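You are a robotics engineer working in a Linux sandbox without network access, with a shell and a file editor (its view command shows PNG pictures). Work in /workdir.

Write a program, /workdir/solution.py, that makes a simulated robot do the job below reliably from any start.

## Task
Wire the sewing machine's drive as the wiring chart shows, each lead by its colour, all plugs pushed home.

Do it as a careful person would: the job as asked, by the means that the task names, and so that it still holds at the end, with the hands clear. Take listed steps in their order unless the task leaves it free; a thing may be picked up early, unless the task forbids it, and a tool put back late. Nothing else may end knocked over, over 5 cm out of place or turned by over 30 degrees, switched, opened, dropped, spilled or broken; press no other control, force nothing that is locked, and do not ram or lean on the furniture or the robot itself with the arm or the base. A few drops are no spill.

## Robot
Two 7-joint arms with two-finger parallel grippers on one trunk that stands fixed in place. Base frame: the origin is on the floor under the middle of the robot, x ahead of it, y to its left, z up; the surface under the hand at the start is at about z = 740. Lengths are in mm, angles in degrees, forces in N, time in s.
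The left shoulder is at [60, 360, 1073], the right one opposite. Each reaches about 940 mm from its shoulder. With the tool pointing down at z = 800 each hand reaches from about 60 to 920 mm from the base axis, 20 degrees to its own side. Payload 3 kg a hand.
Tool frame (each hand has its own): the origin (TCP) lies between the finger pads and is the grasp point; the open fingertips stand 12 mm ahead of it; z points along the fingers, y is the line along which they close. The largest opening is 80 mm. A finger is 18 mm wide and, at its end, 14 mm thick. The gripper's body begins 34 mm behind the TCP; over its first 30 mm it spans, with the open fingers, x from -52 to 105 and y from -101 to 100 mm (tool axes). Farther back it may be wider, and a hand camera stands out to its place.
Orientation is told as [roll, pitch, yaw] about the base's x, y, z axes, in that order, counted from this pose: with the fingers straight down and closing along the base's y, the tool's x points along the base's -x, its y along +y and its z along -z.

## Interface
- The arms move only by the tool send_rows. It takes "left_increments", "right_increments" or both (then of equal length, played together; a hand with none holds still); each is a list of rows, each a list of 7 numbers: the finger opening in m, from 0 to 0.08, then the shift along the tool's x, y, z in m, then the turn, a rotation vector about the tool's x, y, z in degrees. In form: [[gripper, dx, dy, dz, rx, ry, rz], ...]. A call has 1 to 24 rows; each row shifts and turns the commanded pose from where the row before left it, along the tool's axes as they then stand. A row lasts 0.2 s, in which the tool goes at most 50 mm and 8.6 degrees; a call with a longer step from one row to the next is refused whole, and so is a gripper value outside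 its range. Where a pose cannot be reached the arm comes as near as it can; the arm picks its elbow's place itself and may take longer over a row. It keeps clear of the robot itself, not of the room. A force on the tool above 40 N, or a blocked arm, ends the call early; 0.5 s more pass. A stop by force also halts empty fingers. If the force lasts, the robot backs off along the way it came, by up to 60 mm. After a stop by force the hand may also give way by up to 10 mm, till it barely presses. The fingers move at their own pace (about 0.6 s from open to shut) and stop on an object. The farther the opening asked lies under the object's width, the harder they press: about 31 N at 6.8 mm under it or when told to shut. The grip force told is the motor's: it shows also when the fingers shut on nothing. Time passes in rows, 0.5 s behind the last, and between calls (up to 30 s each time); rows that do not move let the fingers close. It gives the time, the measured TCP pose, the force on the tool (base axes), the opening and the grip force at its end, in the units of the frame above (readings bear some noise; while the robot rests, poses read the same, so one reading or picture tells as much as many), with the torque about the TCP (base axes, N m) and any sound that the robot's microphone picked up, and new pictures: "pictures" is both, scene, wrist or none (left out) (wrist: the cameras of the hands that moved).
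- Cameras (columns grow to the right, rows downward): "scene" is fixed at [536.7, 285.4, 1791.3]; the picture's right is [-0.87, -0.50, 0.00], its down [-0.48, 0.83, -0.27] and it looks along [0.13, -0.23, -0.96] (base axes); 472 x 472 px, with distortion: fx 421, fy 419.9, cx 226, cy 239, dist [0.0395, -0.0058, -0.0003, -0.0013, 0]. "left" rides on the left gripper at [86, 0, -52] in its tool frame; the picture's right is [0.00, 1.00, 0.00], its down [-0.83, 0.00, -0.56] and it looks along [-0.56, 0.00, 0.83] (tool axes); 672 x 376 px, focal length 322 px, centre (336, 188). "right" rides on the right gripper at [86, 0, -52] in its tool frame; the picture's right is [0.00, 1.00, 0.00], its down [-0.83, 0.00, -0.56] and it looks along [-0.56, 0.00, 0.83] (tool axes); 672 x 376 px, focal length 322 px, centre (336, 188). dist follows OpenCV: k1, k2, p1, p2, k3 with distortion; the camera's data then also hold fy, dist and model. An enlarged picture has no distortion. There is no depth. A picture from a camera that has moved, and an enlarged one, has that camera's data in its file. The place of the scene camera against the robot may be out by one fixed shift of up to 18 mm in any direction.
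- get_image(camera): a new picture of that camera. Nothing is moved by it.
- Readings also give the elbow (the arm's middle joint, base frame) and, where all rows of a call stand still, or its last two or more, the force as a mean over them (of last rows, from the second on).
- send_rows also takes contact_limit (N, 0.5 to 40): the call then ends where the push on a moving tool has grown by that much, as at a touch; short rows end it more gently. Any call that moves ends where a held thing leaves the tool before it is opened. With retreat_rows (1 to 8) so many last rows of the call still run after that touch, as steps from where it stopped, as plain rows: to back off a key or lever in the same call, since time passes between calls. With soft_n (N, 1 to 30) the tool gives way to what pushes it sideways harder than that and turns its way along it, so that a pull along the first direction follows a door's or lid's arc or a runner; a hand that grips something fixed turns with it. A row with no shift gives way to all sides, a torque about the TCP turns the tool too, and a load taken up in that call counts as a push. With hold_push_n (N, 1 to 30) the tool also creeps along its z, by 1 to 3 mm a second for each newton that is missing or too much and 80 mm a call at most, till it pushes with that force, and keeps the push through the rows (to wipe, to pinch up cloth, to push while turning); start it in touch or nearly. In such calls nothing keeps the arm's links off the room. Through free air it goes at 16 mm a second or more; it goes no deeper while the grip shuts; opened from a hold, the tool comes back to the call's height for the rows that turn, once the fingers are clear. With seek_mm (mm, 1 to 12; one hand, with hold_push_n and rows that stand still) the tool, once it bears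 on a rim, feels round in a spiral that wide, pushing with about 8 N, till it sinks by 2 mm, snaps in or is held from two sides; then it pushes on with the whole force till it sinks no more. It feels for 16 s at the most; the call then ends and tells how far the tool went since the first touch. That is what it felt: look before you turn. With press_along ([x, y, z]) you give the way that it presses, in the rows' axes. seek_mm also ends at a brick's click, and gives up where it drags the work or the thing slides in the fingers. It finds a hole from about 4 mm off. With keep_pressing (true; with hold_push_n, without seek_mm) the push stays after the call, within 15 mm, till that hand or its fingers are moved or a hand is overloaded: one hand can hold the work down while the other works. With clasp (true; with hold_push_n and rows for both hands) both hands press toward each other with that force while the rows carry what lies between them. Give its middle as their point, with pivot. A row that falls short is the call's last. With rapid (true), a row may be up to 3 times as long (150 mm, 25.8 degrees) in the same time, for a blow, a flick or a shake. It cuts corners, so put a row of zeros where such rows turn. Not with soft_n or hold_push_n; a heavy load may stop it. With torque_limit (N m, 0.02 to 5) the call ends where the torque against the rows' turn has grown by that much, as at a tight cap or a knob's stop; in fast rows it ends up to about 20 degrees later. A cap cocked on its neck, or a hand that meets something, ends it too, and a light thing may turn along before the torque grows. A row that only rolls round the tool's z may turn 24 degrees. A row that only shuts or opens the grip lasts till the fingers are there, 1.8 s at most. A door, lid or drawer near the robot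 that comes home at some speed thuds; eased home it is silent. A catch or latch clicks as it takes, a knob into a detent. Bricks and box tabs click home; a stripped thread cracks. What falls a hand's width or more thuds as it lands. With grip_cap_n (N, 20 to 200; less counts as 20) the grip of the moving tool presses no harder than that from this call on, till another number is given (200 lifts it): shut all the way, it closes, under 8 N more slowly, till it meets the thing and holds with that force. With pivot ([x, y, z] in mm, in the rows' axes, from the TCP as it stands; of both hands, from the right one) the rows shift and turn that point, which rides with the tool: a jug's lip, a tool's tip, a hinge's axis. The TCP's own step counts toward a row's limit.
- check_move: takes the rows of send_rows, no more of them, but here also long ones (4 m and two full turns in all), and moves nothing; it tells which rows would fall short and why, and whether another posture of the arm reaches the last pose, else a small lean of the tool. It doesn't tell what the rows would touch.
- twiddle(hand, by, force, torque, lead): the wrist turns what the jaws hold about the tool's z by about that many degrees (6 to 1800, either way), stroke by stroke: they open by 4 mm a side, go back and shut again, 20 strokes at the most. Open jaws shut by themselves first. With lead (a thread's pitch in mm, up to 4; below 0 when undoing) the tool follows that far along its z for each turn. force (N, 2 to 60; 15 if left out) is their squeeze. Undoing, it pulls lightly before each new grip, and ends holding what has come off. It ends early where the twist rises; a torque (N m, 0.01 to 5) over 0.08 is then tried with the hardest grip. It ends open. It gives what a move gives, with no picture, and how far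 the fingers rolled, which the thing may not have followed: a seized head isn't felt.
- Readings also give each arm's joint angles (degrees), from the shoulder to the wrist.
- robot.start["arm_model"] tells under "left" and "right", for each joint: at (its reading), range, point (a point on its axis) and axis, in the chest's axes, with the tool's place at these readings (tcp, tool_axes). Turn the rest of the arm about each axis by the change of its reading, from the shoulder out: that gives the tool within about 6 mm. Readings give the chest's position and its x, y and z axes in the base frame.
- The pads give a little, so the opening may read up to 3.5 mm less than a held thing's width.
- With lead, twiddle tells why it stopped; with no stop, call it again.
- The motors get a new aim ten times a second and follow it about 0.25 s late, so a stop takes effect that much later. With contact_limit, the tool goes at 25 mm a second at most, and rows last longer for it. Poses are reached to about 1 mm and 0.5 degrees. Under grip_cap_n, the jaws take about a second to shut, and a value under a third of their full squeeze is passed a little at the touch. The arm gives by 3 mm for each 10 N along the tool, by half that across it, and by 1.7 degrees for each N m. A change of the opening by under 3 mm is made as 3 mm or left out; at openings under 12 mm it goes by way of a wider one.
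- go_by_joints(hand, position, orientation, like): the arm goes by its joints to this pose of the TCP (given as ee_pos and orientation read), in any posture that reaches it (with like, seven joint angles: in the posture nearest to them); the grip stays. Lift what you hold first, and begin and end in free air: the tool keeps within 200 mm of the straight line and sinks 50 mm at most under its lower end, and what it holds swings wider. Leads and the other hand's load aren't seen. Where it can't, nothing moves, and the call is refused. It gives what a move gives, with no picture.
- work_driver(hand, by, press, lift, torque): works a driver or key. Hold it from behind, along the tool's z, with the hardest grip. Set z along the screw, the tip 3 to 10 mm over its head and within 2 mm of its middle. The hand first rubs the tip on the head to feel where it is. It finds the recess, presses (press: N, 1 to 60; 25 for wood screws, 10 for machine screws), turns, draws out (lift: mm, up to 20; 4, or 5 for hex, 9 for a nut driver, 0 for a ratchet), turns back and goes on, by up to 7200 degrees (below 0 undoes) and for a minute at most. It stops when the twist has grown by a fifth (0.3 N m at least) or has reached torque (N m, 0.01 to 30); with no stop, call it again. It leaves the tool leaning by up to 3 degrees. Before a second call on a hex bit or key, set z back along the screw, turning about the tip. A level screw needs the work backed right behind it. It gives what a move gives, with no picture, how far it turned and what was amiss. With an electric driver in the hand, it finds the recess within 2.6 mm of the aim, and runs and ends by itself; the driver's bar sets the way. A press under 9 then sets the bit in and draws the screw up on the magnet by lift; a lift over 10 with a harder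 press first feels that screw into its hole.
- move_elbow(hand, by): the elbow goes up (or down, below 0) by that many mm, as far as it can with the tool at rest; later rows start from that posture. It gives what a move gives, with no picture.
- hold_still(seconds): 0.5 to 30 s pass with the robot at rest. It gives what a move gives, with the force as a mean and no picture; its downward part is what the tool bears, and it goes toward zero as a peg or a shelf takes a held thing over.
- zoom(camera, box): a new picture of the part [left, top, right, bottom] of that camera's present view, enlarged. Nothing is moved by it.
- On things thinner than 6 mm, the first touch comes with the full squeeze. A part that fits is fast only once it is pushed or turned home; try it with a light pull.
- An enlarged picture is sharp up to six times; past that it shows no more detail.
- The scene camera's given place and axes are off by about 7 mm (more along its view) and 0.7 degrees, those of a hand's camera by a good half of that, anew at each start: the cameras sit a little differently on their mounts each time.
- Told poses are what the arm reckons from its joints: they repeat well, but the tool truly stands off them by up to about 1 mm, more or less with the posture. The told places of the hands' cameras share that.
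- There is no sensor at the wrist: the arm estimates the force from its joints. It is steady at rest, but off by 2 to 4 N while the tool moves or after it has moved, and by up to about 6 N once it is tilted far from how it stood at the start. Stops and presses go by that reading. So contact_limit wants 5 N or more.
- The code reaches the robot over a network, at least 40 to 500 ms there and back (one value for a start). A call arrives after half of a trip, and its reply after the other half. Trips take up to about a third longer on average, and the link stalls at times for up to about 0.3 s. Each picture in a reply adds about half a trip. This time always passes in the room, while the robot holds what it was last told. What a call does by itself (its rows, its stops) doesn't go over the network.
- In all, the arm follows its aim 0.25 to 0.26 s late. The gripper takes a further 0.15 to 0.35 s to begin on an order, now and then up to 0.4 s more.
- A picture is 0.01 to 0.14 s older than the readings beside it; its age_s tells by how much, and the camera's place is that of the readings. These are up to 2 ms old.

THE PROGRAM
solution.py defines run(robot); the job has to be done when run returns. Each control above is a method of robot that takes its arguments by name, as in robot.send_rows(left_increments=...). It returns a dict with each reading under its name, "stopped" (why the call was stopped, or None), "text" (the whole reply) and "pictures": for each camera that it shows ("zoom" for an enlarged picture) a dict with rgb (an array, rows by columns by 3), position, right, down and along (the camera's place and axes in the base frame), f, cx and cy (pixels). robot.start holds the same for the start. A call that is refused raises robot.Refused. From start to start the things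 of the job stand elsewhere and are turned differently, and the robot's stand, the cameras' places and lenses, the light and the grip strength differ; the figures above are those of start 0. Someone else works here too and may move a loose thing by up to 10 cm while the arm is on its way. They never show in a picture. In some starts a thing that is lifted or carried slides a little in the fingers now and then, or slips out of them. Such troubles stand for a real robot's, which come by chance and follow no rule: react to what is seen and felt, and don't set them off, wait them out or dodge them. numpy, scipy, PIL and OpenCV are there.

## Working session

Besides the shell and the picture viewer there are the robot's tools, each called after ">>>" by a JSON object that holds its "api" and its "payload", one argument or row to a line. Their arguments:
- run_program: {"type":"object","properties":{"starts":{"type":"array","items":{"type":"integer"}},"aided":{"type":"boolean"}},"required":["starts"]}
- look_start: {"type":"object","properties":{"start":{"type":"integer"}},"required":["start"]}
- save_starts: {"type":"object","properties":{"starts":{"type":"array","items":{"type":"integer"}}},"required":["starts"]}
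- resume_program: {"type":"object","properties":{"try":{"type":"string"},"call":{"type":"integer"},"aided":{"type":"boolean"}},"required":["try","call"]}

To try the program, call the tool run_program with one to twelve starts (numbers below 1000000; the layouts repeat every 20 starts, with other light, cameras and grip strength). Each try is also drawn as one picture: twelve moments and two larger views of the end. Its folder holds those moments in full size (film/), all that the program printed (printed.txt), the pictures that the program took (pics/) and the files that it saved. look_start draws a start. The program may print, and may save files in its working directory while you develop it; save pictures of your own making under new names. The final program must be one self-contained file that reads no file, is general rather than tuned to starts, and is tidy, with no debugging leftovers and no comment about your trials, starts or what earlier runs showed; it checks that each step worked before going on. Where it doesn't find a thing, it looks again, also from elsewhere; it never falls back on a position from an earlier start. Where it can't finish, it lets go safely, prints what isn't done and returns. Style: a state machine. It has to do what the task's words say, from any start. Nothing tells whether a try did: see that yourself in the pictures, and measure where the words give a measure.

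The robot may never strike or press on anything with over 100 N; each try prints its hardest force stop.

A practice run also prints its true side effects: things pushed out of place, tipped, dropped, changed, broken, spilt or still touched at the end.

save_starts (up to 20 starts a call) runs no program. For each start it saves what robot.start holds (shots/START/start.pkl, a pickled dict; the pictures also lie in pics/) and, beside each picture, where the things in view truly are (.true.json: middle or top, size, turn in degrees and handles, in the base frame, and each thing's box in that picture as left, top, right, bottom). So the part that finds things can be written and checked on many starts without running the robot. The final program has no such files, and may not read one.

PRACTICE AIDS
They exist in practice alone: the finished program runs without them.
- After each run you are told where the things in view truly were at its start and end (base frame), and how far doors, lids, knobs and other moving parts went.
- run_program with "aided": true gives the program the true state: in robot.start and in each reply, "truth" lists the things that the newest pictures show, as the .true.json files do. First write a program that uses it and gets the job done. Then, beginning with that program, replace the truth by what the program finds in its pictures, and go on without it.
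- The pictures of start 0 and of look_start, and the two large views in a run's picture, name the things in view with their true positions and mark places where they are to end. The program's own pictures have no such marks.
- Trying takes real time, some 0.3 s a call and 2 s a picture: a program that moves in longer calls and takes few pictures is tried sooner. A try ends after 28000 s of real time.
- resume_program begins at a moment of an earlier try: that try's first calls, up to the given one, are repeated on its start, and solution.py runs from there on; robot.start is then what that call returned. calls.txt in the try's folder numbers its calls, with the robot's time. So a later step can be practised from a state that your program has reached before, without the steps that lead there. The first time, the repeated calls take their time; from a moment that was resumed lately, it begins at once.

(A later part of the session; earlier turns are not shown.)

View /workdir/v/scenes0.png

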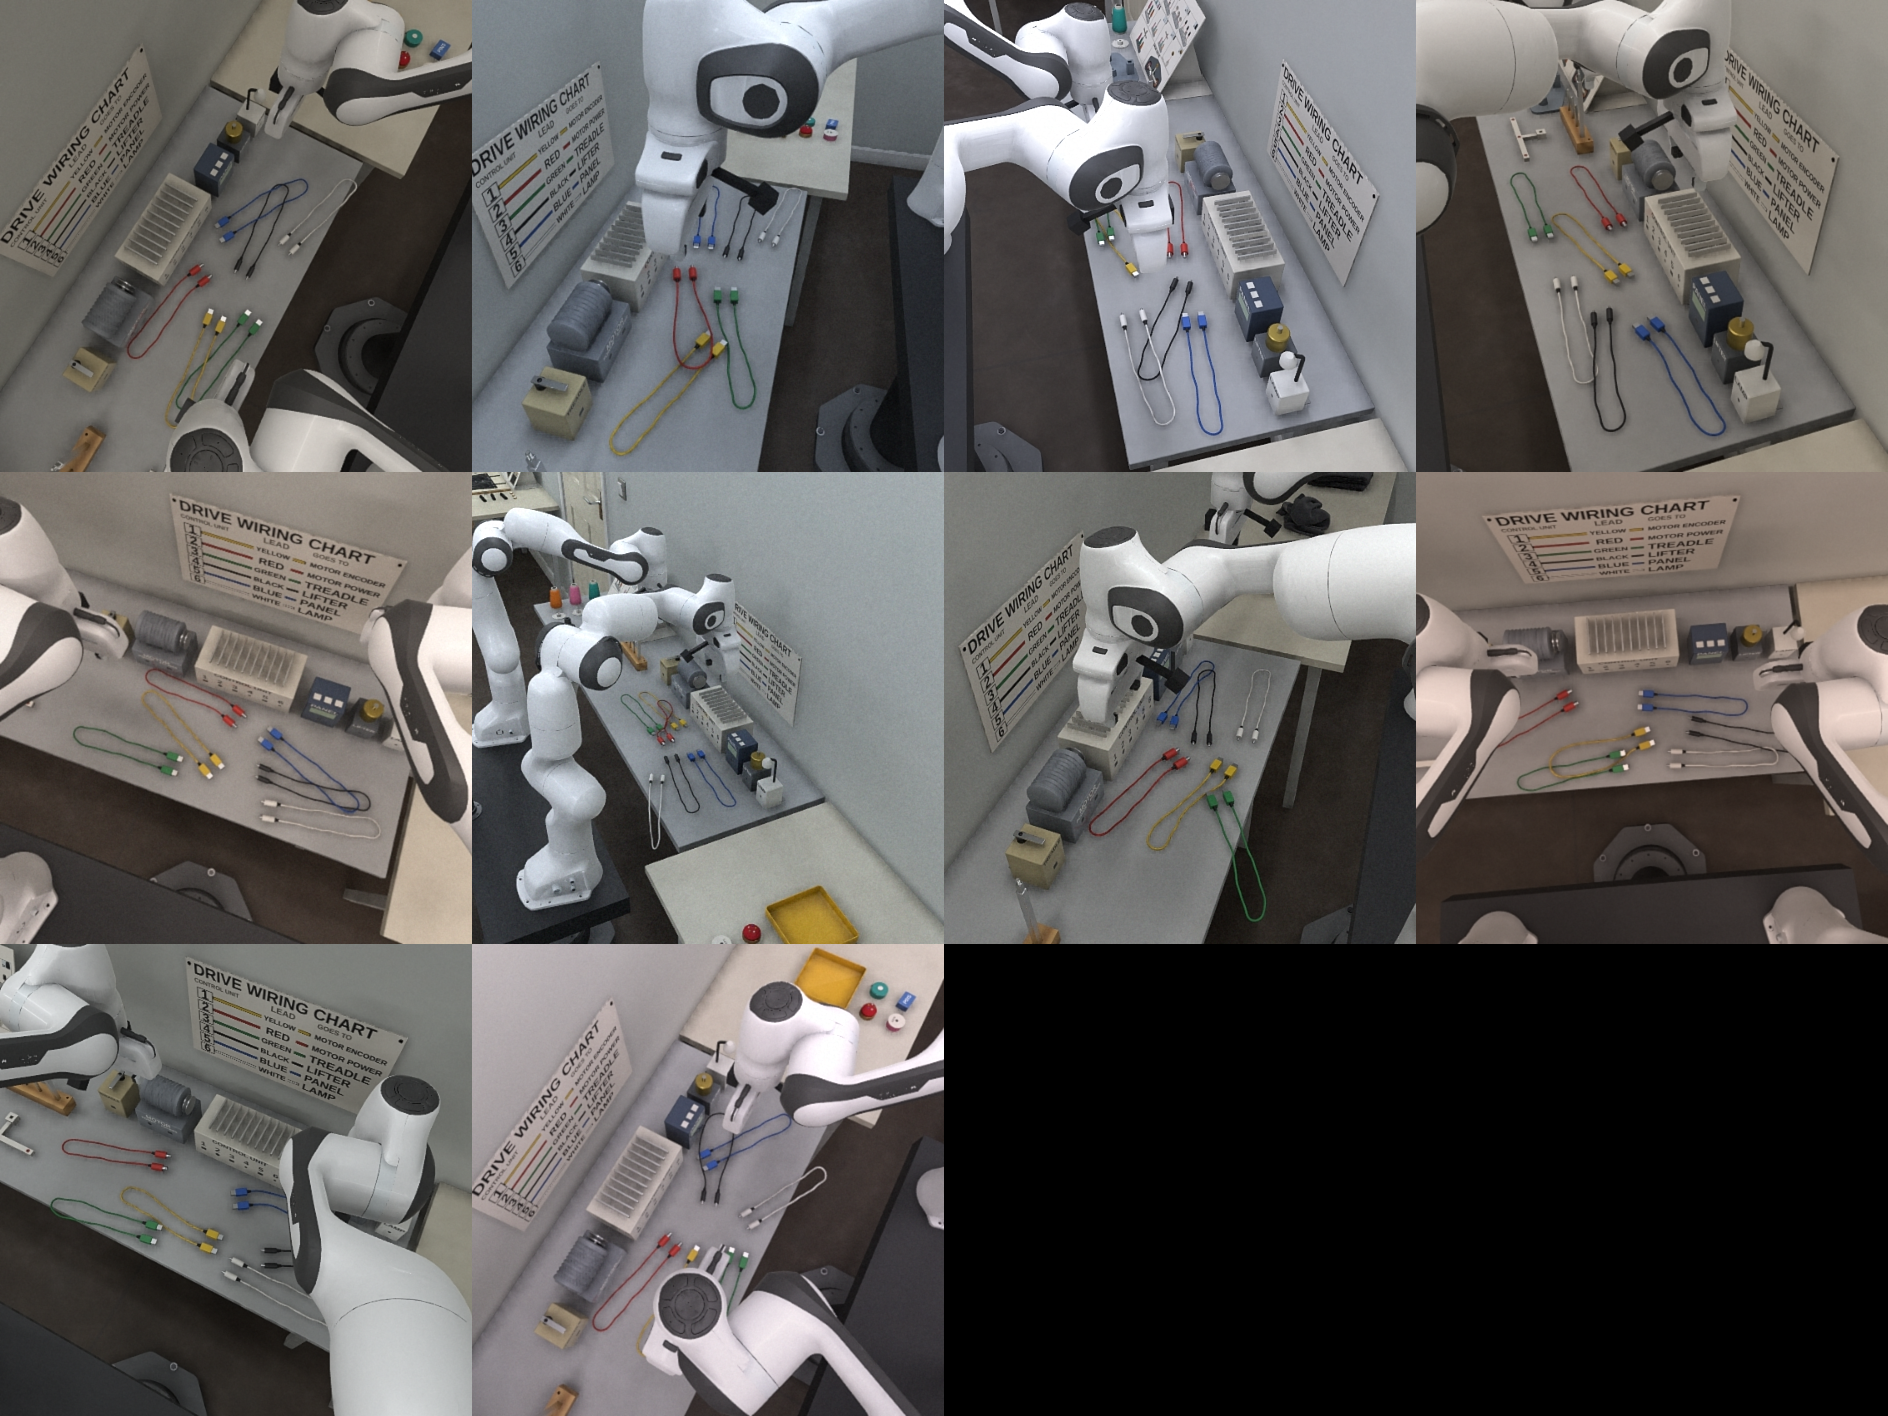

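View /workdir/v/scenes1.png

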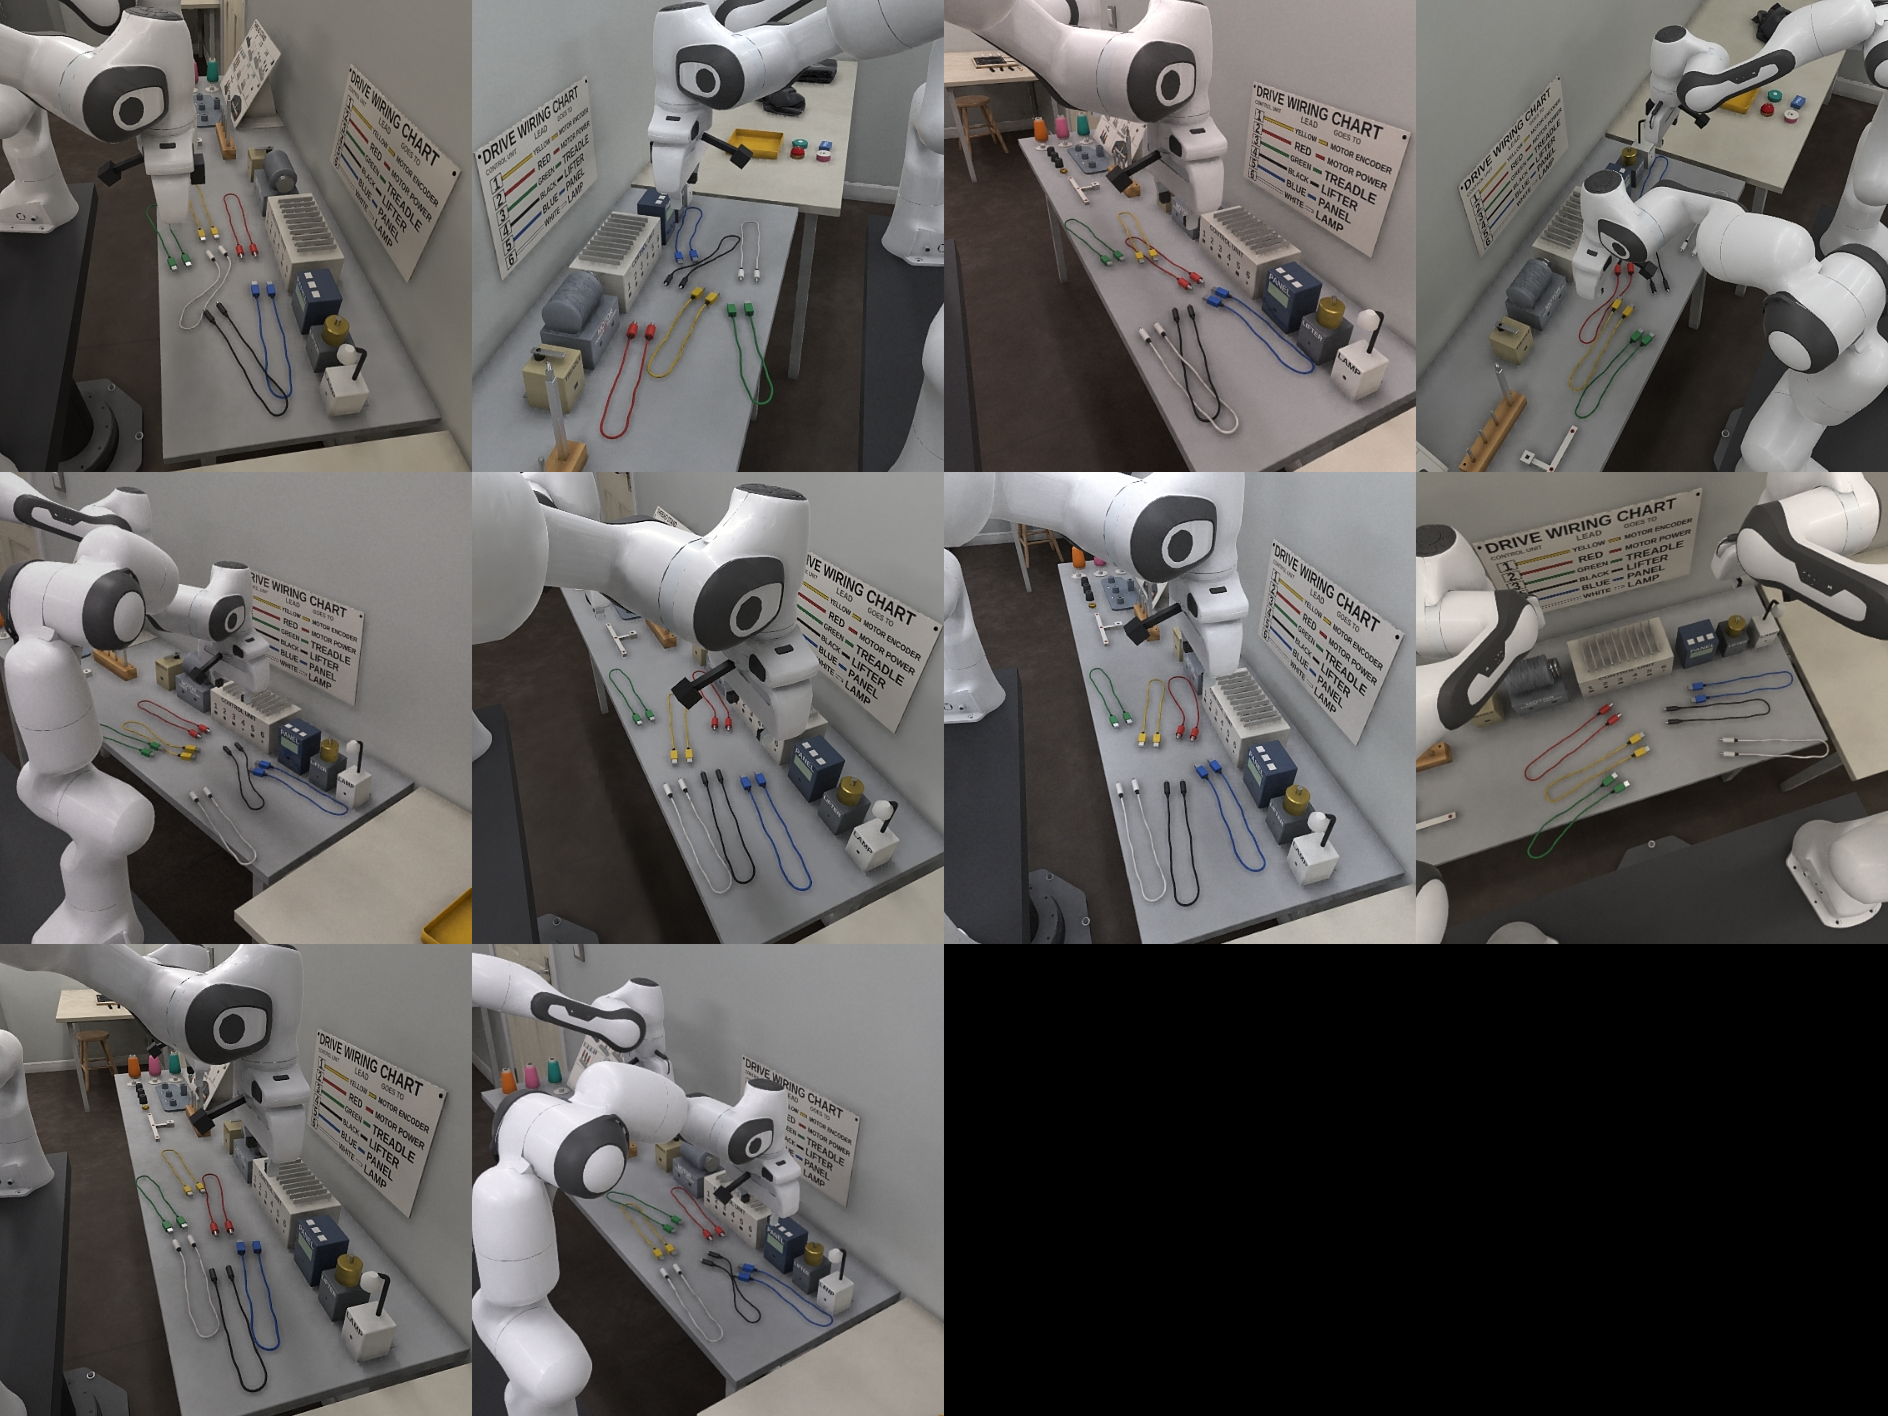

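```bash
cd /workdir; python3 -c "
import json,pickle,numpy as np
for i in range(20):
    s=pickle.load(open(f'shots/{i}/start.pkl','rb'))
    seen={}
    for c in ['scene','left','right']:
        for t in json.load(open(f'shots/{i}/pics/000_{c}.true.json'))['things']:
            seen[(t['name'],tuple(t['centre']))]=t
    print(i,s['left_ee_pos'],s['right_ee_pos'],s['chest position'],s['left_orientation'])
    print('   ',' | '.join(f\"{t['name'].split()[0][:3]} {t['centre'][0]:.0f},{t['centre'][1]:.0f},{t['centre'][2]:.0f} y{t.get('yaw',0):.0f} t{t.get('tilt')}\" for k,t in sorted(seen.items()) if 'plug' in t['name']))
    print('   ',set(t['name'] for t in seen.values() if 'plug' not in t['name'] and 'lead' not in t['name']))
"
```

```text
0 [497.2, 384.4, 1076.6] [652.6, -206.3, 1034.3] [0.1, -0.0, 1073.0] [0.0, 0.0, 0.0]
    bla 573,81,746 y1 t90 | bla 609,80,746 y6 t90 | blu 668,28,747 y-28 t90 | blu 700,0,747 y-24 t90 | gre 497,199,747 y-9 t90 | gre 532,192,747 y-9 t90 | red 664,159,749 y-23 t90 | red 697,145,749 y-23 t90 | yel 573,235,747 y5 t90 | yel 609,234,747 y8 t90
    set()
1 [547.5, 331.2, 1095.0] [647.3, -194.2, 1135.1] [-0.0, 0.1, 1072.8] [0.0, 0.0, -0.1]
    bla 528,-12,746 y1 t90 | bla 564,-12,746 y1 t90 | blu 607,-34,747 y11 t90 | blu 642,-27,747 y11 t90 | gre 513,125,747 y14 t90 | gre 548,134,747 y14 t90 | red 619,85,749 y21 t90 | red 653,98,749 y21 t90 | yel 513,268,747 y-23 t90 | yel 546,254,747 y-23 t90
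    set()
2 [506.0, 321.1, 1028.5] [519.4, -90.7, 1120.4] [0.2, -0.0, 1072.9] [0.0, 0.0, 0.0]
    bla 631,97,746 y-34 t90 | bla 662,79,746 y-28 t90 | blu 631,-14,747 y-7 t90 | blu 666,-18,747 y-7 t90 | gre 487,278,747 y1 t90 | gre 515,290,747 y-2 t90 | red 645,200,749 y-11 t90 | red 681,193,749 y-11 t90 | yel 544,162,747 y20 t90 | yel 573,182,747 y2 t90
    set()
3 [558.2, 380.2, 1071.0] [610.3, -80.1, 1125.9] [0.0, 0.0, 1072.9] [0.0, 0.0, 0.0]
    bla 465,-10,746 y-12 t90 | bla 498,-8,746 y-14 t90 | blu 544,-70,747 y19 t90 | blu 578,-59,747 y19 t90 | gre 401,279,747 y1 t90 | gre 437,280,747 y1 t90 | red 570,264,749 y6 t90 | red 606,267,749 y6 t90 | yel 531,93,747 y17 t90 | yel 565,104,747 y17 t90
    set()
4 [493.2, 301.5, 1131.6] [652.7, -235.0, 1123.3] [0.2, -0.2, 1073.0] [0.0, 0.0, 0.0]
    bla 464,-68,746 y-3 t90 | bla 491,-63,746 y-3 t90 | blu 548,-48,747 y-20 t90 | blu 581,-60,747 y-20 t90 | gre 406,153,747 y1 t90 | gre 442,154,747 y1 t90 | red 572,58,749 y-21 t90 | red 606,45,749 y-22 t90 | yel 436,70,747 y-29 t90 | yel 468,53,747 y-29 t90
    set()
5 [561.6, 279.6, 1119.4] [579.5, -141.3, 1134.5] [0.1, -0.0, 1073.1] [0.0, 0.0, 0.1]
    bla 466,-31,746 y-9 t90 | bla 502,-36,746 y-9 t90 | blu 546,-51,747 y0 t90 | blu 582,-51,747 y0 t90 | gre 478,135,747 y5 t90 | gre 514,138,747 y5 t90 | red 488,67,749 y3 t90 | red 524,68,749 y3 t90 | yel 563,124,747 y9 t90 | yel 599,129,747 y9 t90
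    set()
6 [601.4, 223.2, 1091.7] [587.2, -318.9, 1088.6] [-0.1, 0.2, 1073.1] [0.0, 0.0, 0.1]
    bla 537,-69,746 y16 t90 | bla 572,-61,746 y14 t90 | blu 633,-93,747 y8 t90 | blu 665,-95,747 y-4 t90 | gre 447,82,747 y36 t90 | gre 476,103,747 y37 t90 | red 573,27,749 y-30 t90 | red 604,9,749 y-30 t90 | yel 462,11,747 y-11 t90 | yel 498,5,747 y-11 t90
    set()
7 [628.2, 253.5, 1052.1] [567.5, -323.4, 1041.3] [-0.0, 0.1, 1073.1] [0.1, 0.1, -0.1]
    bla 515,-150,746 y-15 t90 | bla 551,-160,746 y-18 t90 | blu 592,-35,747 y-8 t90 | blu 627,-40,747 y-8 t90 | gre 442,48,747 y8 t90 | gre 478,52,747 y8 t90 | red 610,162,749 y24 t90 | red 643,176,749 y24 t90 | yel 496,-24,747 y15 t90 | yel 531,-15,747 y15 t90
    set()
8 [640.8, 246.9, 1056.9] [620.5, -249.3, 1030.6] [0.1, -0.1, 1072.8] [0.0, 0.0, 0.1]
    bla 507,-176,746 y26 t90 | bla 539,-160,746 y26 t90 | blu 610,-53,747 y34 t90 | blu 639,-33,747 y34 t90 | gre 432,108,747 y9 t90 | gre 467,114,747 y9 t90 | red 606,182,749 y16 t90 | red 641,192,749 y16 t90 | yel 476,-27,747 y5 t90 | yel 512,-24,747 y5 t90
    set()
9 [490.7, 197.8, 1043.2] [580.2, -212.4, 1028.2] [0.1, 0.2, 1073.0] [0.0, 0.0, 0.0]
    bla 568,-71,746 y19 t90 | bla 601,-60,746 y19 t90 | blu 622,-143,747 y-32 t90 | blu 653,-162,747 y-32 t90 | gre 436,41,747 y9 t90 | gre 472,47,747 y9 t90 | red 597,97,749 y-13 t90 | red 633,88,749 y-13 t90 | yel 517,88,747 y-4 t90 | yel 553,85,747 y-4 t90
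    set()
10 [415.9, 324.2, 1076.9] [406.4, -60.6, 1055.7] [-0.1, 0.0, 1073.1] [0.0, 0.0, 0.0]
    bla 457,-68,746 y27 t90 | bla 488,-52,746 y23 t90 | blu 572,-9,747 y-3 t90 | blu 608,-14,747 y-2 t90 | gre 385,102,747 y14 t90 | gre 420,111,747 y14 t90 | red 558,120,749 y1 t90 | red 594,121,749 y1 t90 | yel 468,198,747 y7 t90 | yel 504,203,747 y7 t90
    set()
11 [499.8, 130.8, 1081.1] [579.2, -303.3, 1064.7] [0.0, -0.0, 1073.0] [0.1, 0.0, 0.0]
    bla 559,-58,746 y-4 t90 | bla 594,-60,746 y-4 t90 | blu 565,-169,747 y26 t90 | blu 597,-153,747 y26 t90 | gre 402,-1,747 y19 t90 | gre 436,11,747 y19 t90 | red 577,122,749 y8 t90 | red 612,127,749 y8 t90 | yel 485,-17,747 y-17 t90 | yel 519,-28,747 y-17 t90
    set()
12 [544.9, 388.2, 1081.2] [533.1, -112.5, 1043.4] [0.1, 0.1, 1073.1] [0.0, 0.0, 0.0]
    bla 568,-46,746 y-18 t90 | bla 602,-51,746 y-17 t90 | blu 662,-43,747 y29 t90 | blu 694,-26,747 y29 t90 | gre 498,208,747 y11 t90 | gre 534,215,747 y11 t90 | red 632,36,749 y13 t90 | red 668,44,749 y13 t90 | yel 580,185,747 y-8 t90 | yel 616,181,747 y-8 t89
    set()
13 [509.2, 210.7, 1058.3] [575.0, -252.0, 1068.5] [-0.1, -0.0, 1072.9] [0.1, 0.0, -0.2]
    bla 466,-21,746 y38 t90 | bla 494,1,746 y38 t90 | blu 621,-231,747 y8 t92 | blu 657,-223,747 y8 t90 | gre 442,155,747 y-18 t90 | gre 470,156,747 y-14 t90 | red 576,-31,749 y29 t90 | red 607,-13,749 y29 t90 | yel 522,98,747 y-8 t90 | yel 558,91,747 y-1 t90
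    set()
14 [558.4, 229.7, 1103.3] [517.0, -185.3, 1037.0] [-0.0, -0.1, 1072.9] [0.0, 0.0, 0.0]
    bla 623,-38,746 y-12 t90 | bla 658,-46,746 y-12 t90 | blu 620,-165,747 y23 t90 | blu 654,-151,747 y23 t90 | gre 454,91,747 y16 t90 | gre 488,101,747 y16 t90 | red 603,78,749 y6 t90 | red 639,82,749 y6 t90 | yel 524,9,747 y33 t90 | yel 554,28,747 y33 t90
    set()
15 [439.6, 338.6, 1055.2] [545.1, -168.0, 1100.1] [-0.0, 0.1, 1072.9] [0.0, 0.1, 0.1]
    bla 565,13,746 y-11 t90 | bla 600,6,746 y-11 t90 | blu 645,-37,747 y-8 t90 | blu 680,-43,747 y-8 t90 | gre 486,270,747 y3 t90 | gre 522,271,747 y3 t90 | red 667,169,749 y-27 t90 | red 699,152,749 y-27 t90 | yel 526,104,747 y-19 t90 | yel 560,92,747 y-19 t90
    set()
16 [547.5, 300.8, 1118.6] [509.3, -141.8, 1116.3] [0.0, 0.0, 1073.2] [0.0, 0.0, 0.0]
    bla 473,-86,746 y-12 t90 | bla 508,-94,746 y-12 t90 | blu 563,-63,747 y12 t90 | blu 598,-56,747 y12 t90 | gre 401,162,747 y6 t90 | gre 436,166,747 y6 t90 | red 554,75,749 y-32 t90 | red 584,56,749 y-32 t90 | yel 456,76,747 y-19 t90 | yel 490,65,747 y-19 t90
    set()
17 [639.3, 193.1, 1028.8] [580.1, -317.7, 1112.6] [0.1, -0.0, 1072.9] [0.0, -0.1, 0.1]
    bla 461,-131,746 y-12 t90 | bla 496,-138,746 y-12 t90 | blu 499,-217,747 y-7 t90 | blu 535,-222,747 y-7 t90 | gre 340,47,747 y13 t90 | gre 365,69,747 y21 t90 | red 513,14,749 y21 t90 | red 546,28,749 y21 t90 | yel 410,-27,747 y8 t90 | yel 446,-25,747 y15 t90
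    set()
18 [526.7, 238.7, 1036.7] [532.3, -220.8, 1056.9] [0.0, -0.1, 1073.1] [0.0, 0.0, 0.0]
    bla 465,-157,746 y-3 t90 | bla 501,-159,746 y-3 t90 | blu 545,-94,747 y-11 t90 | blu 580,-100,747 y-11 t90 | gre 401,26,747 y11 t90 | gre 436,33,747 y11 t90 | red 505,-17,749 y-5 t90 | red 541,-20,749 y-5 t90 | yel 478,162,747 y7 t90 | yel 514,166,747 y7 t90
    set()
19 [636.9, 268.8, 1097.8] [601.7, -245.3, 1040.4] [0.1, 0.0, 1072.9] [0.0, -0.1, 0.0]
    bla 609,-50,746 y29 t90 | bla 640,-33,746 y29 t90 | blu 652,-144,747 y36 t90 | blu 681,-123,747 y36 t90 | gre 599,125,747 y14 t90 | gre 637,147,747 y11 t90 | red 671,42,749 y-8 t90 | red 707,37,749 y-8 t90 | yel 520,48,747 y-6 t90 | yel 556,47,747 y-4 t90
    set()
```

```bash
mkdir -p /workdir/dev; cd /workdir; cat > dev/base.py <<'EOF'
import math, pickle, time
import numpy as np
import cv2
from scipy.spatial.transform import Rotation as Rot

R0 = np.diag([-1.0, 1.0, -1.0])
def rpy2R(o):
    return Rot.from_euler('xyz', o, degrees=True).as_matrix() @ R0
def R2rpy(R):
    return Rot.from_matrix(R @ R0).as_euler('xyz', degrees=True)
def toolR(yaw=0, lean=0, roll=0):
    # lean>0: fingers point forward (+x)
    return Rot.from_euler('z', yaw, degrees=True).as_matrix() @ Rot.from_euler('x', roll, degrees=True).as_matrix() @ Rot.from_euler('y', -lean, degrees=True).as_matrix() @ R0

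class Bot:
    def __init__(s, robot):
        s.r = robot; s.last = robot.start; s.n = 0
        s.grip = {h: min(80, robot.start[h + '_grip_width']) for h in ('left', 'right')}
    def pose(s, h):
        return np.array(s.last[h + '_ee_pos'], float), rpy2R(s.last[h + '_orientation'])
    def rows(s, h, p, R, step=45., astep=8., grip=None, n=None):
        p0, Ra = s.pose(h)
        if grip is not None: s.grip[h] = grip
        rv = Rot.from_matrix(Ra.T @ R).as_rotvec()
        n = n or max(1, math.ceil(np.linalg.norm(p - p0) / step), math.ceil(np.degrees(np.linalg.norm(rv)) / astep))
        out = []
        for i in range(n):
            Ri = Ra @ Rot.from_rotvec(rv * i / n).as_matrix()
            out.append([s.grip[h] / 1000] + list(Ri.T @ (p - p0) / n / 1000) + list(np.degrees(rv) / n))
        return [[float(v) for v in r] for r in out]
    def move(s, h, p, R, step=45., astep=8., grip=None, n=None, **kw):
        rows = s.rows(h, np.array(p, float), R, step, astep, grip, n)
        for i in range(0, len(rows), 24):
            s.last = s.r.send_rows(**{h + '_increments': rows[i:i + 24]}, **kw)
            if s.last['stopped']:
                print('STOPPED', s.last['stopped']); break
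        q, Q = s.pose(h)
        print(h, 'move', np.round(p, 1), '->', q, 'ang err %.2f' % np.degrees(Rot.from_matrix(Q.T @ R).magnitude()), 'F', s.last[h + '_ft_force'], 'w', s.last[h+'_grip_width'], 'J', s.last[h + '_joint angles'], 't', s.last['t'])
        return s.last
    def pic(s, cam, name, box=None):
        r = s.r.get_image(camera=cam) if box is None else s.r.zoom(camera=cam, box=[int(b) for b in box])
        p = r['pictures']['zoom' if box is not None else cam]
        d = dict(p); d['reading'] = {k: v for k, v in s.last.items() if k not in ('pictures',)}
        pickle.dump(d, open(name + '.pkl', 'wb'))
        cv2.imwrite(name + '.png', p['rgb'][..., ::-1])
        return p
EOF
cat > dev/e1.py <<'EOF'
def run(robot):
    b = Bot(robot)
    b.move('left', [600, 300, 900], toolR(0, 30))
    print(b.last['text']); print(b.last.keys())
    b.pic('left', 'a1')
    b.move('left', [700, 340, 830], toolR(0, 35))
    b.pic('left', 'a2')
    r = robot.zoom(camera='left', box=[236, 120, 436, 250]); print(r['text'], r.keys(), r['pictures']['zoom']['rgb'].shape)
    b.move('left', [700, 130, 830], toolR(0, 35))
    b.pic('left', 'a3')
    b.pic('left', 'a3z', [168, 94, 504, 282])
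    b.move('left', [640, 200, 830], toolR(0, -34))
    b.pic('left', 'a4')
    b.pic('left', 'a4z', [168, 94, 504, 282])
    b.move('left', [550, 380, 1000], toolR(0, 0))
    b.move('right', [700, -130, 830], toolR(0, 35))
    b.pic('right', 'a5')
    b.pic('right', 'a5z', [168, 94, 504, 282])
    b.move('right', [600, 20, 850], toolR(0, -20))
    b.pic('right', 'a6')
    b.pic('right', 'a6z', [168, 94, 504, 282])
    b.pic('scene', 's')
EOF
cat dev/base.py dev/e1.py > solution.py
```

```text
(no output)
```

>>> {"api": "run_program", "payload": {
  "starts": [0],
  "aided": true
}}

```text
start 0: the program ran to its end; ended at 18 s after 19 calls; force stops 0; side effects: none; picture: runs/003_start0/film.png
truly, at the start (base frame, mm): red lead middle [710.0, 291.0, 743.0]; red plug middle [697.0, 145.0, 749.0], turned -23.0 degrees; red plug middle [664.0, 159.0, 749.0], turned -23.0 degrees; yellow lead middle [574.0, 377.0, 744.0]; yellow plug middle [609.0, 234.0, 747.0], turned 8.0 degrees; yellow plug middle [573.0, 235.0, 747.0], turned 5.0 degrees; green lead middle [541.0, 336.0, 743.0]; green plug middle [532.0, 192.0, 747.0], turned -9.0 degrees; green plug middle [497.0, 199.0, 747.0], turned -9.0 degrees; blue lead middle [617.0, -113.0, 744.0]; blue plug middle [700.0, 0.0, 747.0], turned -24.0 degrees; blue plug middle [668.0, 28.0, 747.0], turned -28.0 degrees; black lead middle [601.0, -60.0, 744.0]; black plug middle [609.0, 80.0, 746.0], turned 6.0 degrees; black plug middle [573.0, 81.0, 746.0], turned 1.0 degrees; white lead middle [481.0, -168.0, 743.0]
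truly, at the end (base frame, mm): red lead middle [710.0, 291.0, 743.0]; red plug middle [697.0, 145.0, 749.0], turned -23.0 degrees; red plug middle [664.0, 159.0, 749.0], turned -23.0 degrees; yellow lead middle [574.0, 377.0, 744.0]; yellow plug middle [609.0, 234.0, 747.0], turned 8.0 degrees; yellow plug middle [573.0, 235.0, 747.0], turned 5.0 degrees; green lead middle [541.0, 336.0, 743.0]; green plug middle [532.0, 192.0, 747.0], turned -9.0 degrees; green plug middle [497.0, 199.0, 747.0], turned -9.0 degrees; blue lead middle [617.0, -113.0, 744.0]; blue plug middle [700.0, 0.0, 747.0], turned -24.0 degrees; blue plug middle [668.0, 28.0, 747.0], turned -28.0 degrees; black lead middle [601.0, -60.0, 744.0]; black plug middle [609.0, 80.0, 746.0], turned 6.0 degrees; black plug middle [573.0, 81.0, 746.0], turned 1.0 degrees; white lead middle [481.0, -168.0, 743.0]
left move [600 300 900] -> [600.6 299.6 900.3] ang err 0.26 F [-2.4, 1.1, 1.9] w 79.9 J [25.8, 13.9, -26.4, 142.8, -43.0, -7.4, 45.8] t 1.8
t: 1.8
left_ee_pos: [600.6, 299.6, 900.3]
left_orientation: [0.3, -30.0, -0.1]
left_ft_force: [-2.4, 1.1, 1.9]
left_ft_torque: [-0.16, -0.18, 0.06]
left_grip_width: 79.9
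left_finger_force: 0.1
left_joint angles: [25.8, 13.9, -26.4, 142.8, -43.0, -7.4, 45.8]
left_elbow: [209.0, 329.2, 1362.0]
right_ee_pos: [652.2, -206.3, 1034.8]
right_orientation: [0.0, 0.0, 0.0]
right_ft_force: [0.7, 2.6, -1.8]
right_ft_torque: [-0.15, 0.07, -0.02]
right_grip_width: 79.9
right_finger_force: 0.0
right_joint angles: [10.3, 12.8, 4.5, 107.4, -1.1, 59.8, 15.3]
right_elbow: [206.0, -327.1, 1362.8]
left joints allow a turn about the tool's z of: [280.0, -170.0]
chest position: [-0.1, 0.2, 1073.0]
chest axes: [[1.0, 0.0, 0.0001], [0.0, 1.0, -0.0002], [-0.0001, 0.0002, 1.0]]
dict_keys(['stopped', 'text', 't', 'left_ee_pos', 'left_orientation', 'left_ft_force', 'left_ft_torque', 'left_grip_width', 'left_finger_force', 'left_joint angles', 'left_elbow', 'right_ee_pos', 'right_orientation', 'right_ft_force', 'right_ft_torque', 'right_grip_width', 'right_finger_force', 'right_joint angles', 'right_elbow', "left joints allow a turn about the tool's z of", 'chest position', 'chest axes', 'truth', 'pictures'])
left move [700 340 830] -> [698.7 339.5 829.7] ang err 0.46 F [-1.7, -2.0, 2.9] w 79.9 J [13.4, 36.5, -19.3, 122.9, -40.1, -17.3, 43.6] t 3.4
2.89 times; it has an f, cx and cy of its own dict_keys(['stopped', 'text', '2.89 times; it has an f, cx and cy of its own', 'truth', 'pictures']) (376, 672, 3)
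left move [700 130 830] -> [701.6 131.1 829.1] ang err 0.35 F [-1.3, 1.4, 0.7] w 79.9 J [44.6, 41.7, -28.1, 115.9, -21.0, -6.3, 49.7] t 5.6
left move [640 200 830] -> [639.8 199.5 829.8] ang err 0.27 F [-0.3, -0.9, -0.2] w 79.9 J [2.7, 48.2, 13.6, 81.5, -1.7, 84.0, 15.7] t 8.8
left move [ 550  380 1000] -> [551.1 380.  998.6] ang err 0.24 F [-0.6, -0.1, 1.2] w 79.9 J [-11.1, -4.3, 8.7, 135.0, 1.0, 49.3, -3.3] t 11.9
right move [ 700 -130  830] -> [ 699.2 -130.   830.5] ang err 0.10 F [-1.6, 2.2, -2.8] w 79.9 J [43.6, 41.2, -28.3, 115.5, -30.5, -6.4, 58.1] t 13.8
right move [600  20 850] -> [600.9  19.7 850.3] ang err 0.15 F [1.4, 0.7, -0.6] w 79.9 J [19.7, 46.0, 16.4, 82.8, -0.9, 69.4, 33.4] t 16.7
```

```bash
cd /workdir; ls runs/003_start0 runs/003_start0/*/; cat runs/003_start0/calls.txt | cut -c1-200; cat > dev/mont.py <<'EOF'
import sys
from PIL import Image, ImageDraw
out, cols, *fs = sys.argv[1:]
cols=int(cols)
ims=[Image.open(f).convert('RGB') for f in fs]
w=max(i.width for i in ims);h=max(i.height for i in ims)
W=Image.new('RGB',(w*cols,h*((len(ims)+cols-1)//cols)))
for k,i in enumerate(ims):
    ImageDraw.Draw(i).text((3,3),'/'.join(fs[k].split('/')[-3:]),fill=(255,0,255))
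    W.paste(i,((k%cols)*w,(k//cols)*h))
W.save(out)
EOF
```

```text
runs/003_start0:
a1.pkl
a1.png
a2.pkl
a2.png
a3.pkl
a3.png
a3z.pkl
a3z.png
a4.pkl
a4.png
a4z.pkl
a4z.png
a5.pkl
a5.png
a5z.pkl
a5z.png
a6.pkl
a6.png
a6z.pkl
a6z.png
calls.txt
film
film.png
pics
printed.txt
s.pkl
s.png
solution.py

runs/003_start0/film/:
00_0s.png
01_0s.png
02_6s.png
03_6s.png
04_12s.png
05_12s.png
06_17s.png
07_17s.png
08_17s.png
09_17s.png
10_18s.png
11_18s.png

runs/003_start0/pics/:
000_left.json
000_left.png
000_right.json
000_right.png
000_scene.json
000_scene.png
002_left.json
002_left.png
004_left.json
004_left.png
005_zoom.json
005_zoom.png
008_left.json
008_left.png
009_zoom.json
009_zoom.png
011_left.json
011_left.png
012_zoom.json
012_zoom.png
016_right.json
016_right.png
017_zoom.json
017_zoom.png
019_right.json
019_right.png
020_zoom.json
020_zoom.png
022_scene.json
022_scene.png
1 1.8 s send_rows
2 2.0 s get_image
3 3.4 s send_rows
4 3.6 s get_image
5 3.8 s zoom
6 5.6 s send_rows
7 5.8 s get_image
8 6.0 s zoom
9 8.8 s send_rows
10 8.9 s get_image
11 9.2 s zoom
12 11.9 s send_rows
13 13.8 s send_rows
14 14.1 s get_image
15 14.4 s zoom
16 16.7 s send_rows
17 16.9 s get_image
18 17.1 s zoom
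19 17.4 s get_image
```

```bash
cd /workdir/runs/003_start0; python3 ../../dev/mont.py ../../v/m.png 2 a1.png a2.png a3.png a3z.png a4.png a4z.png a5.png a5z.png a6.png a6z.png
```

```text
(no output)
```

View /workdir/v/m.png

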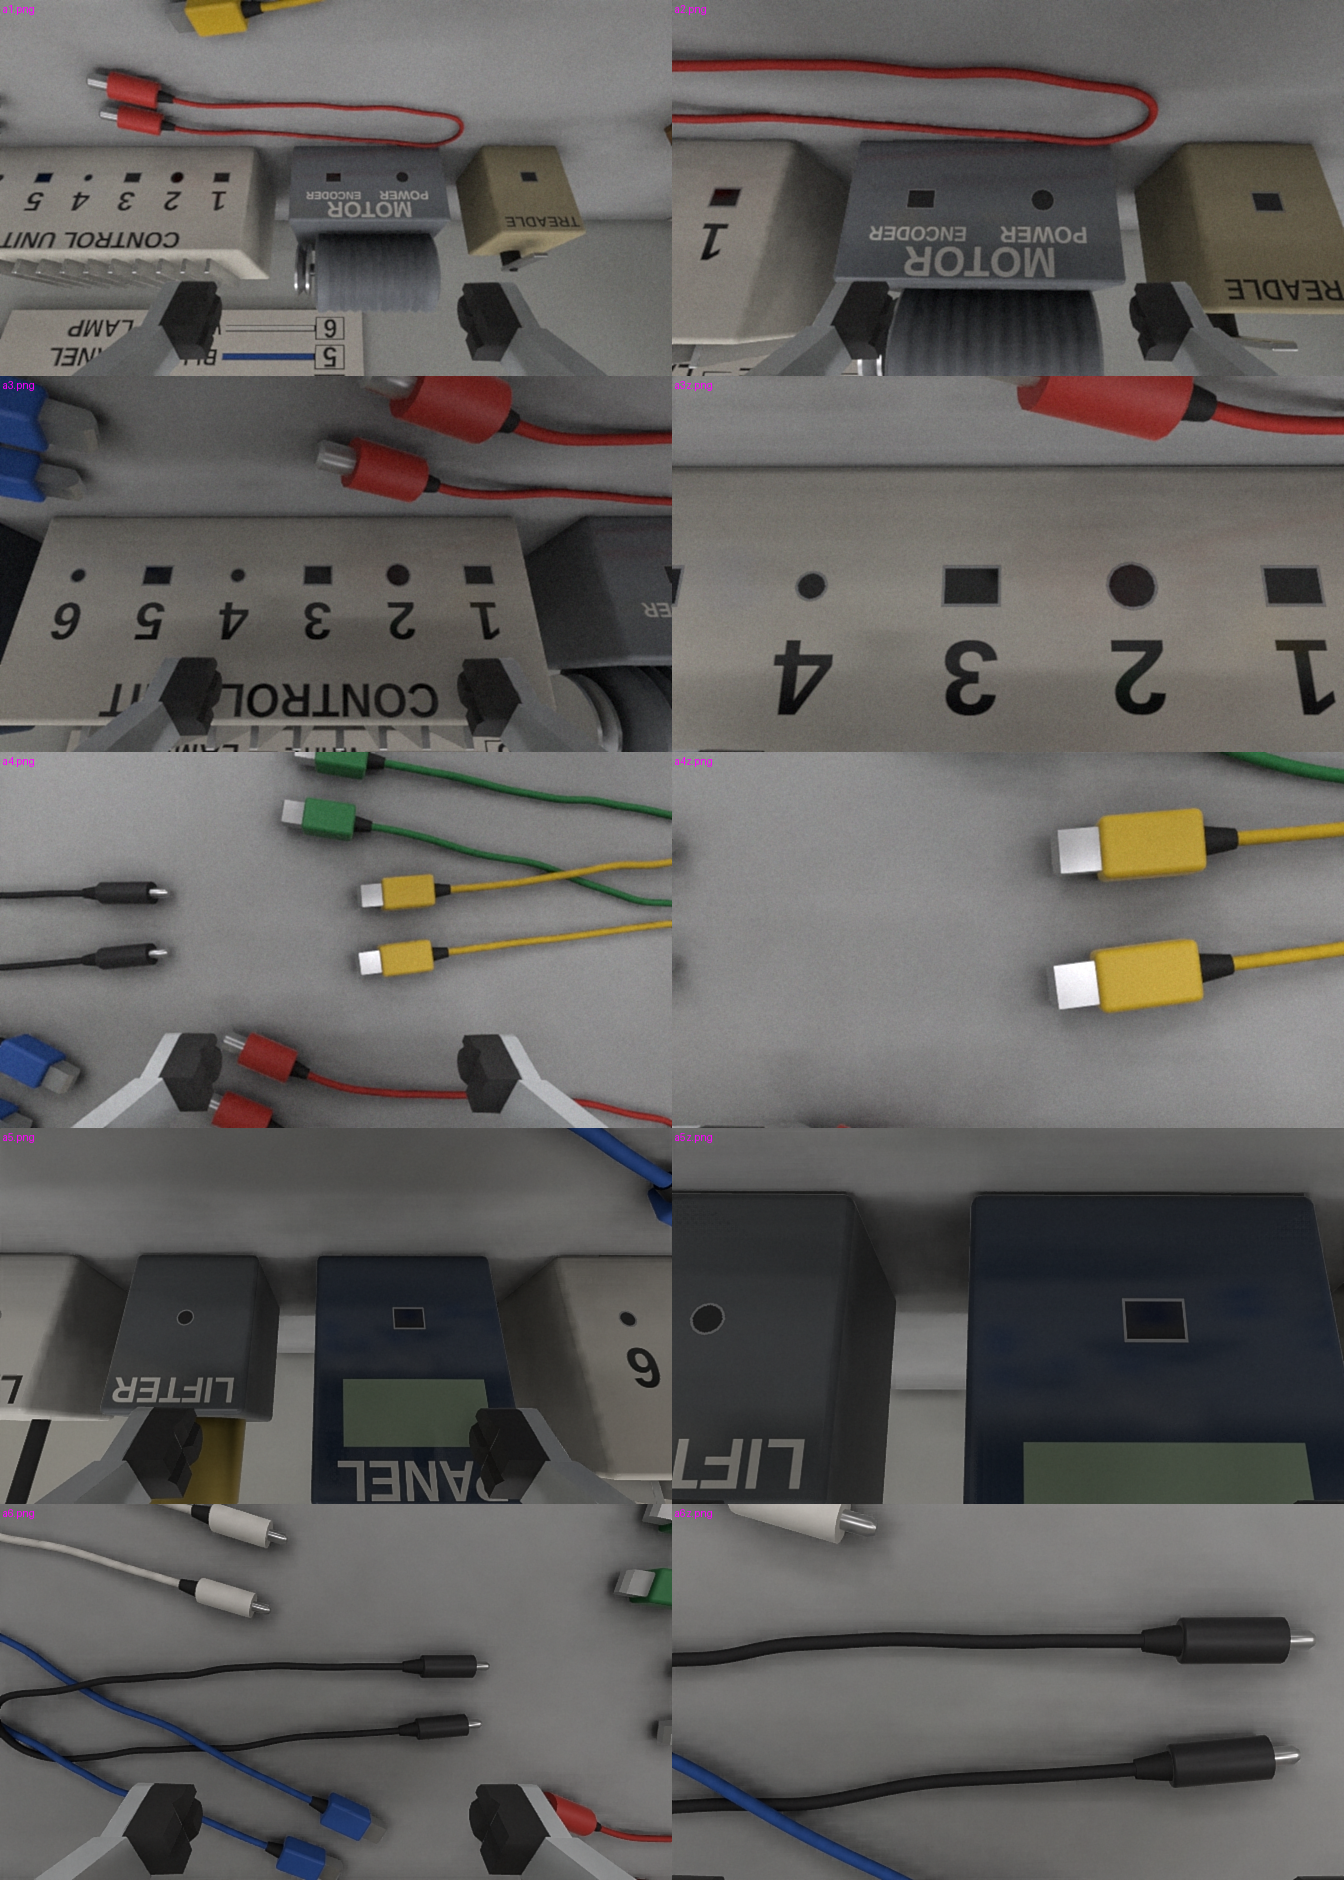

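```bash
cd /workdir; cat > dev/geo.py <<'EOF'
import pickle, numpy as np, cv2, json
np.set_printoptions(precision=1, suppress=True, linewidth=200)
def load(f):
    if f.endswith('.pkl'): return pickle.load(open(f,'rb'))
    d=json.load(open(f[:-4]+'.json')); d={k:(np.array(v) if isinstance(v,list) else v) for k,v in d.items()}
    d['rgb']=cv2.imread(f)[...,::-1].copy(); return d
def ray(p,u,v):
    d=p['along']+p['right']*(u-p['cx'])/p['f']+p['down']*(v-p['cy'])/p['f']; return d/np.linalg.norm(d)
def hit(p,u,v,ax,val):
    d=ray(p,u,v); return p['position']+d*(val-p['position'][ax])/d[ax]
def proj(p,X):
    d=np.asarray(X,float)-p['position']; z=d@p['along']
    return np.stack([p['cx']+p['f']*(d@p['right'])/z,p['cy']+p['f']*(d@p['down'])/z],-1)
def tri(obs):
    A=np.zeros((3,3));b=np.zeros(3)
    for p,u,v in obs:
        d=ray(p,u,v);M=np.eye(3)-np.outer(d,d);A+=M;b+=M@p['position']
    return np.linalg.solve(A,b)
def ortho(p,O,U,V,w,h,s):
    uu,vv=np.meshgrid(np.arange(int(w*s))/s,np.arange(int(h*s))/s)
    X=np.array(O,float)+uu[...,None]*np.array(U,float)+vv[...,None]*np.array(V,float)
    m=proj(p,X).astype(np.float32)
    return cv2.remap(p['rgb'],m[...,0],m[...,1],cv2.INTER_CUBIC)
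EOF
cd runs/003_start0; python3 -c "
import sys; sys.path.insert(0,'../../dev')
from geo import *
a1,a2,a3,a5=[load(f'a{i}.pkl') for i in (1,2,3,5)]
print(a3['position'],a3['along'])
for p,pts in [(a3,[(53,141),(513,139)]),(a2,[(190,141),(440,143),(512,143),(640,143)]),(a5,[(140,127),(256,127),(320,128),(486,128),(560,129)])]:
    for u,v in pts: print(hit(p,u,v,2,740))
print('tri', tri([(a1,221,177),(a2,53,196),(a3,479,199)]), tri([(a1,333,177),(a2,249,198)]), tri([(a1,402,177),(a2,370,200)]), tri([(a1,529,176),(a2,595,201)]))
print(tri([(a3,78,199),(a5,628,191)]))
X=tri([(a1,221,177),(a2,53,196),(a3,479,199)])[0]
ims=[ortho(p,[X,480,880],[0,-1,0],[0,0,-1],780,150,2.4) for p in (a1,a2,a3,a5)]
cv2.imwrite('../../v/m.png',np.vstack(ims)[...,::-1])
"
```

```text
[601.2 129.9 822.5] [ 0.9  0.  -0.4]
[748.9 -16.4 740. ]
[748.4 222.  740. ]
[749.1 262.3 740. ]
[749.8 394.3 740. ]
[749.3 432.1 740. ]
[748.6 498.8 740. ]
[ 736.  -224.8  740. ]
[ 736.  -168.4  740. ]
[ 737.  -137.3  740. ]
[737. -56. 740.]
[738.  -19.2 740. ]
tri [749.2 199.5 771.6] [749.  296.8 771.6] [746.  356.  773.4] [749.2 467.2 771.7]
[743.9   9.2 771.9]
```

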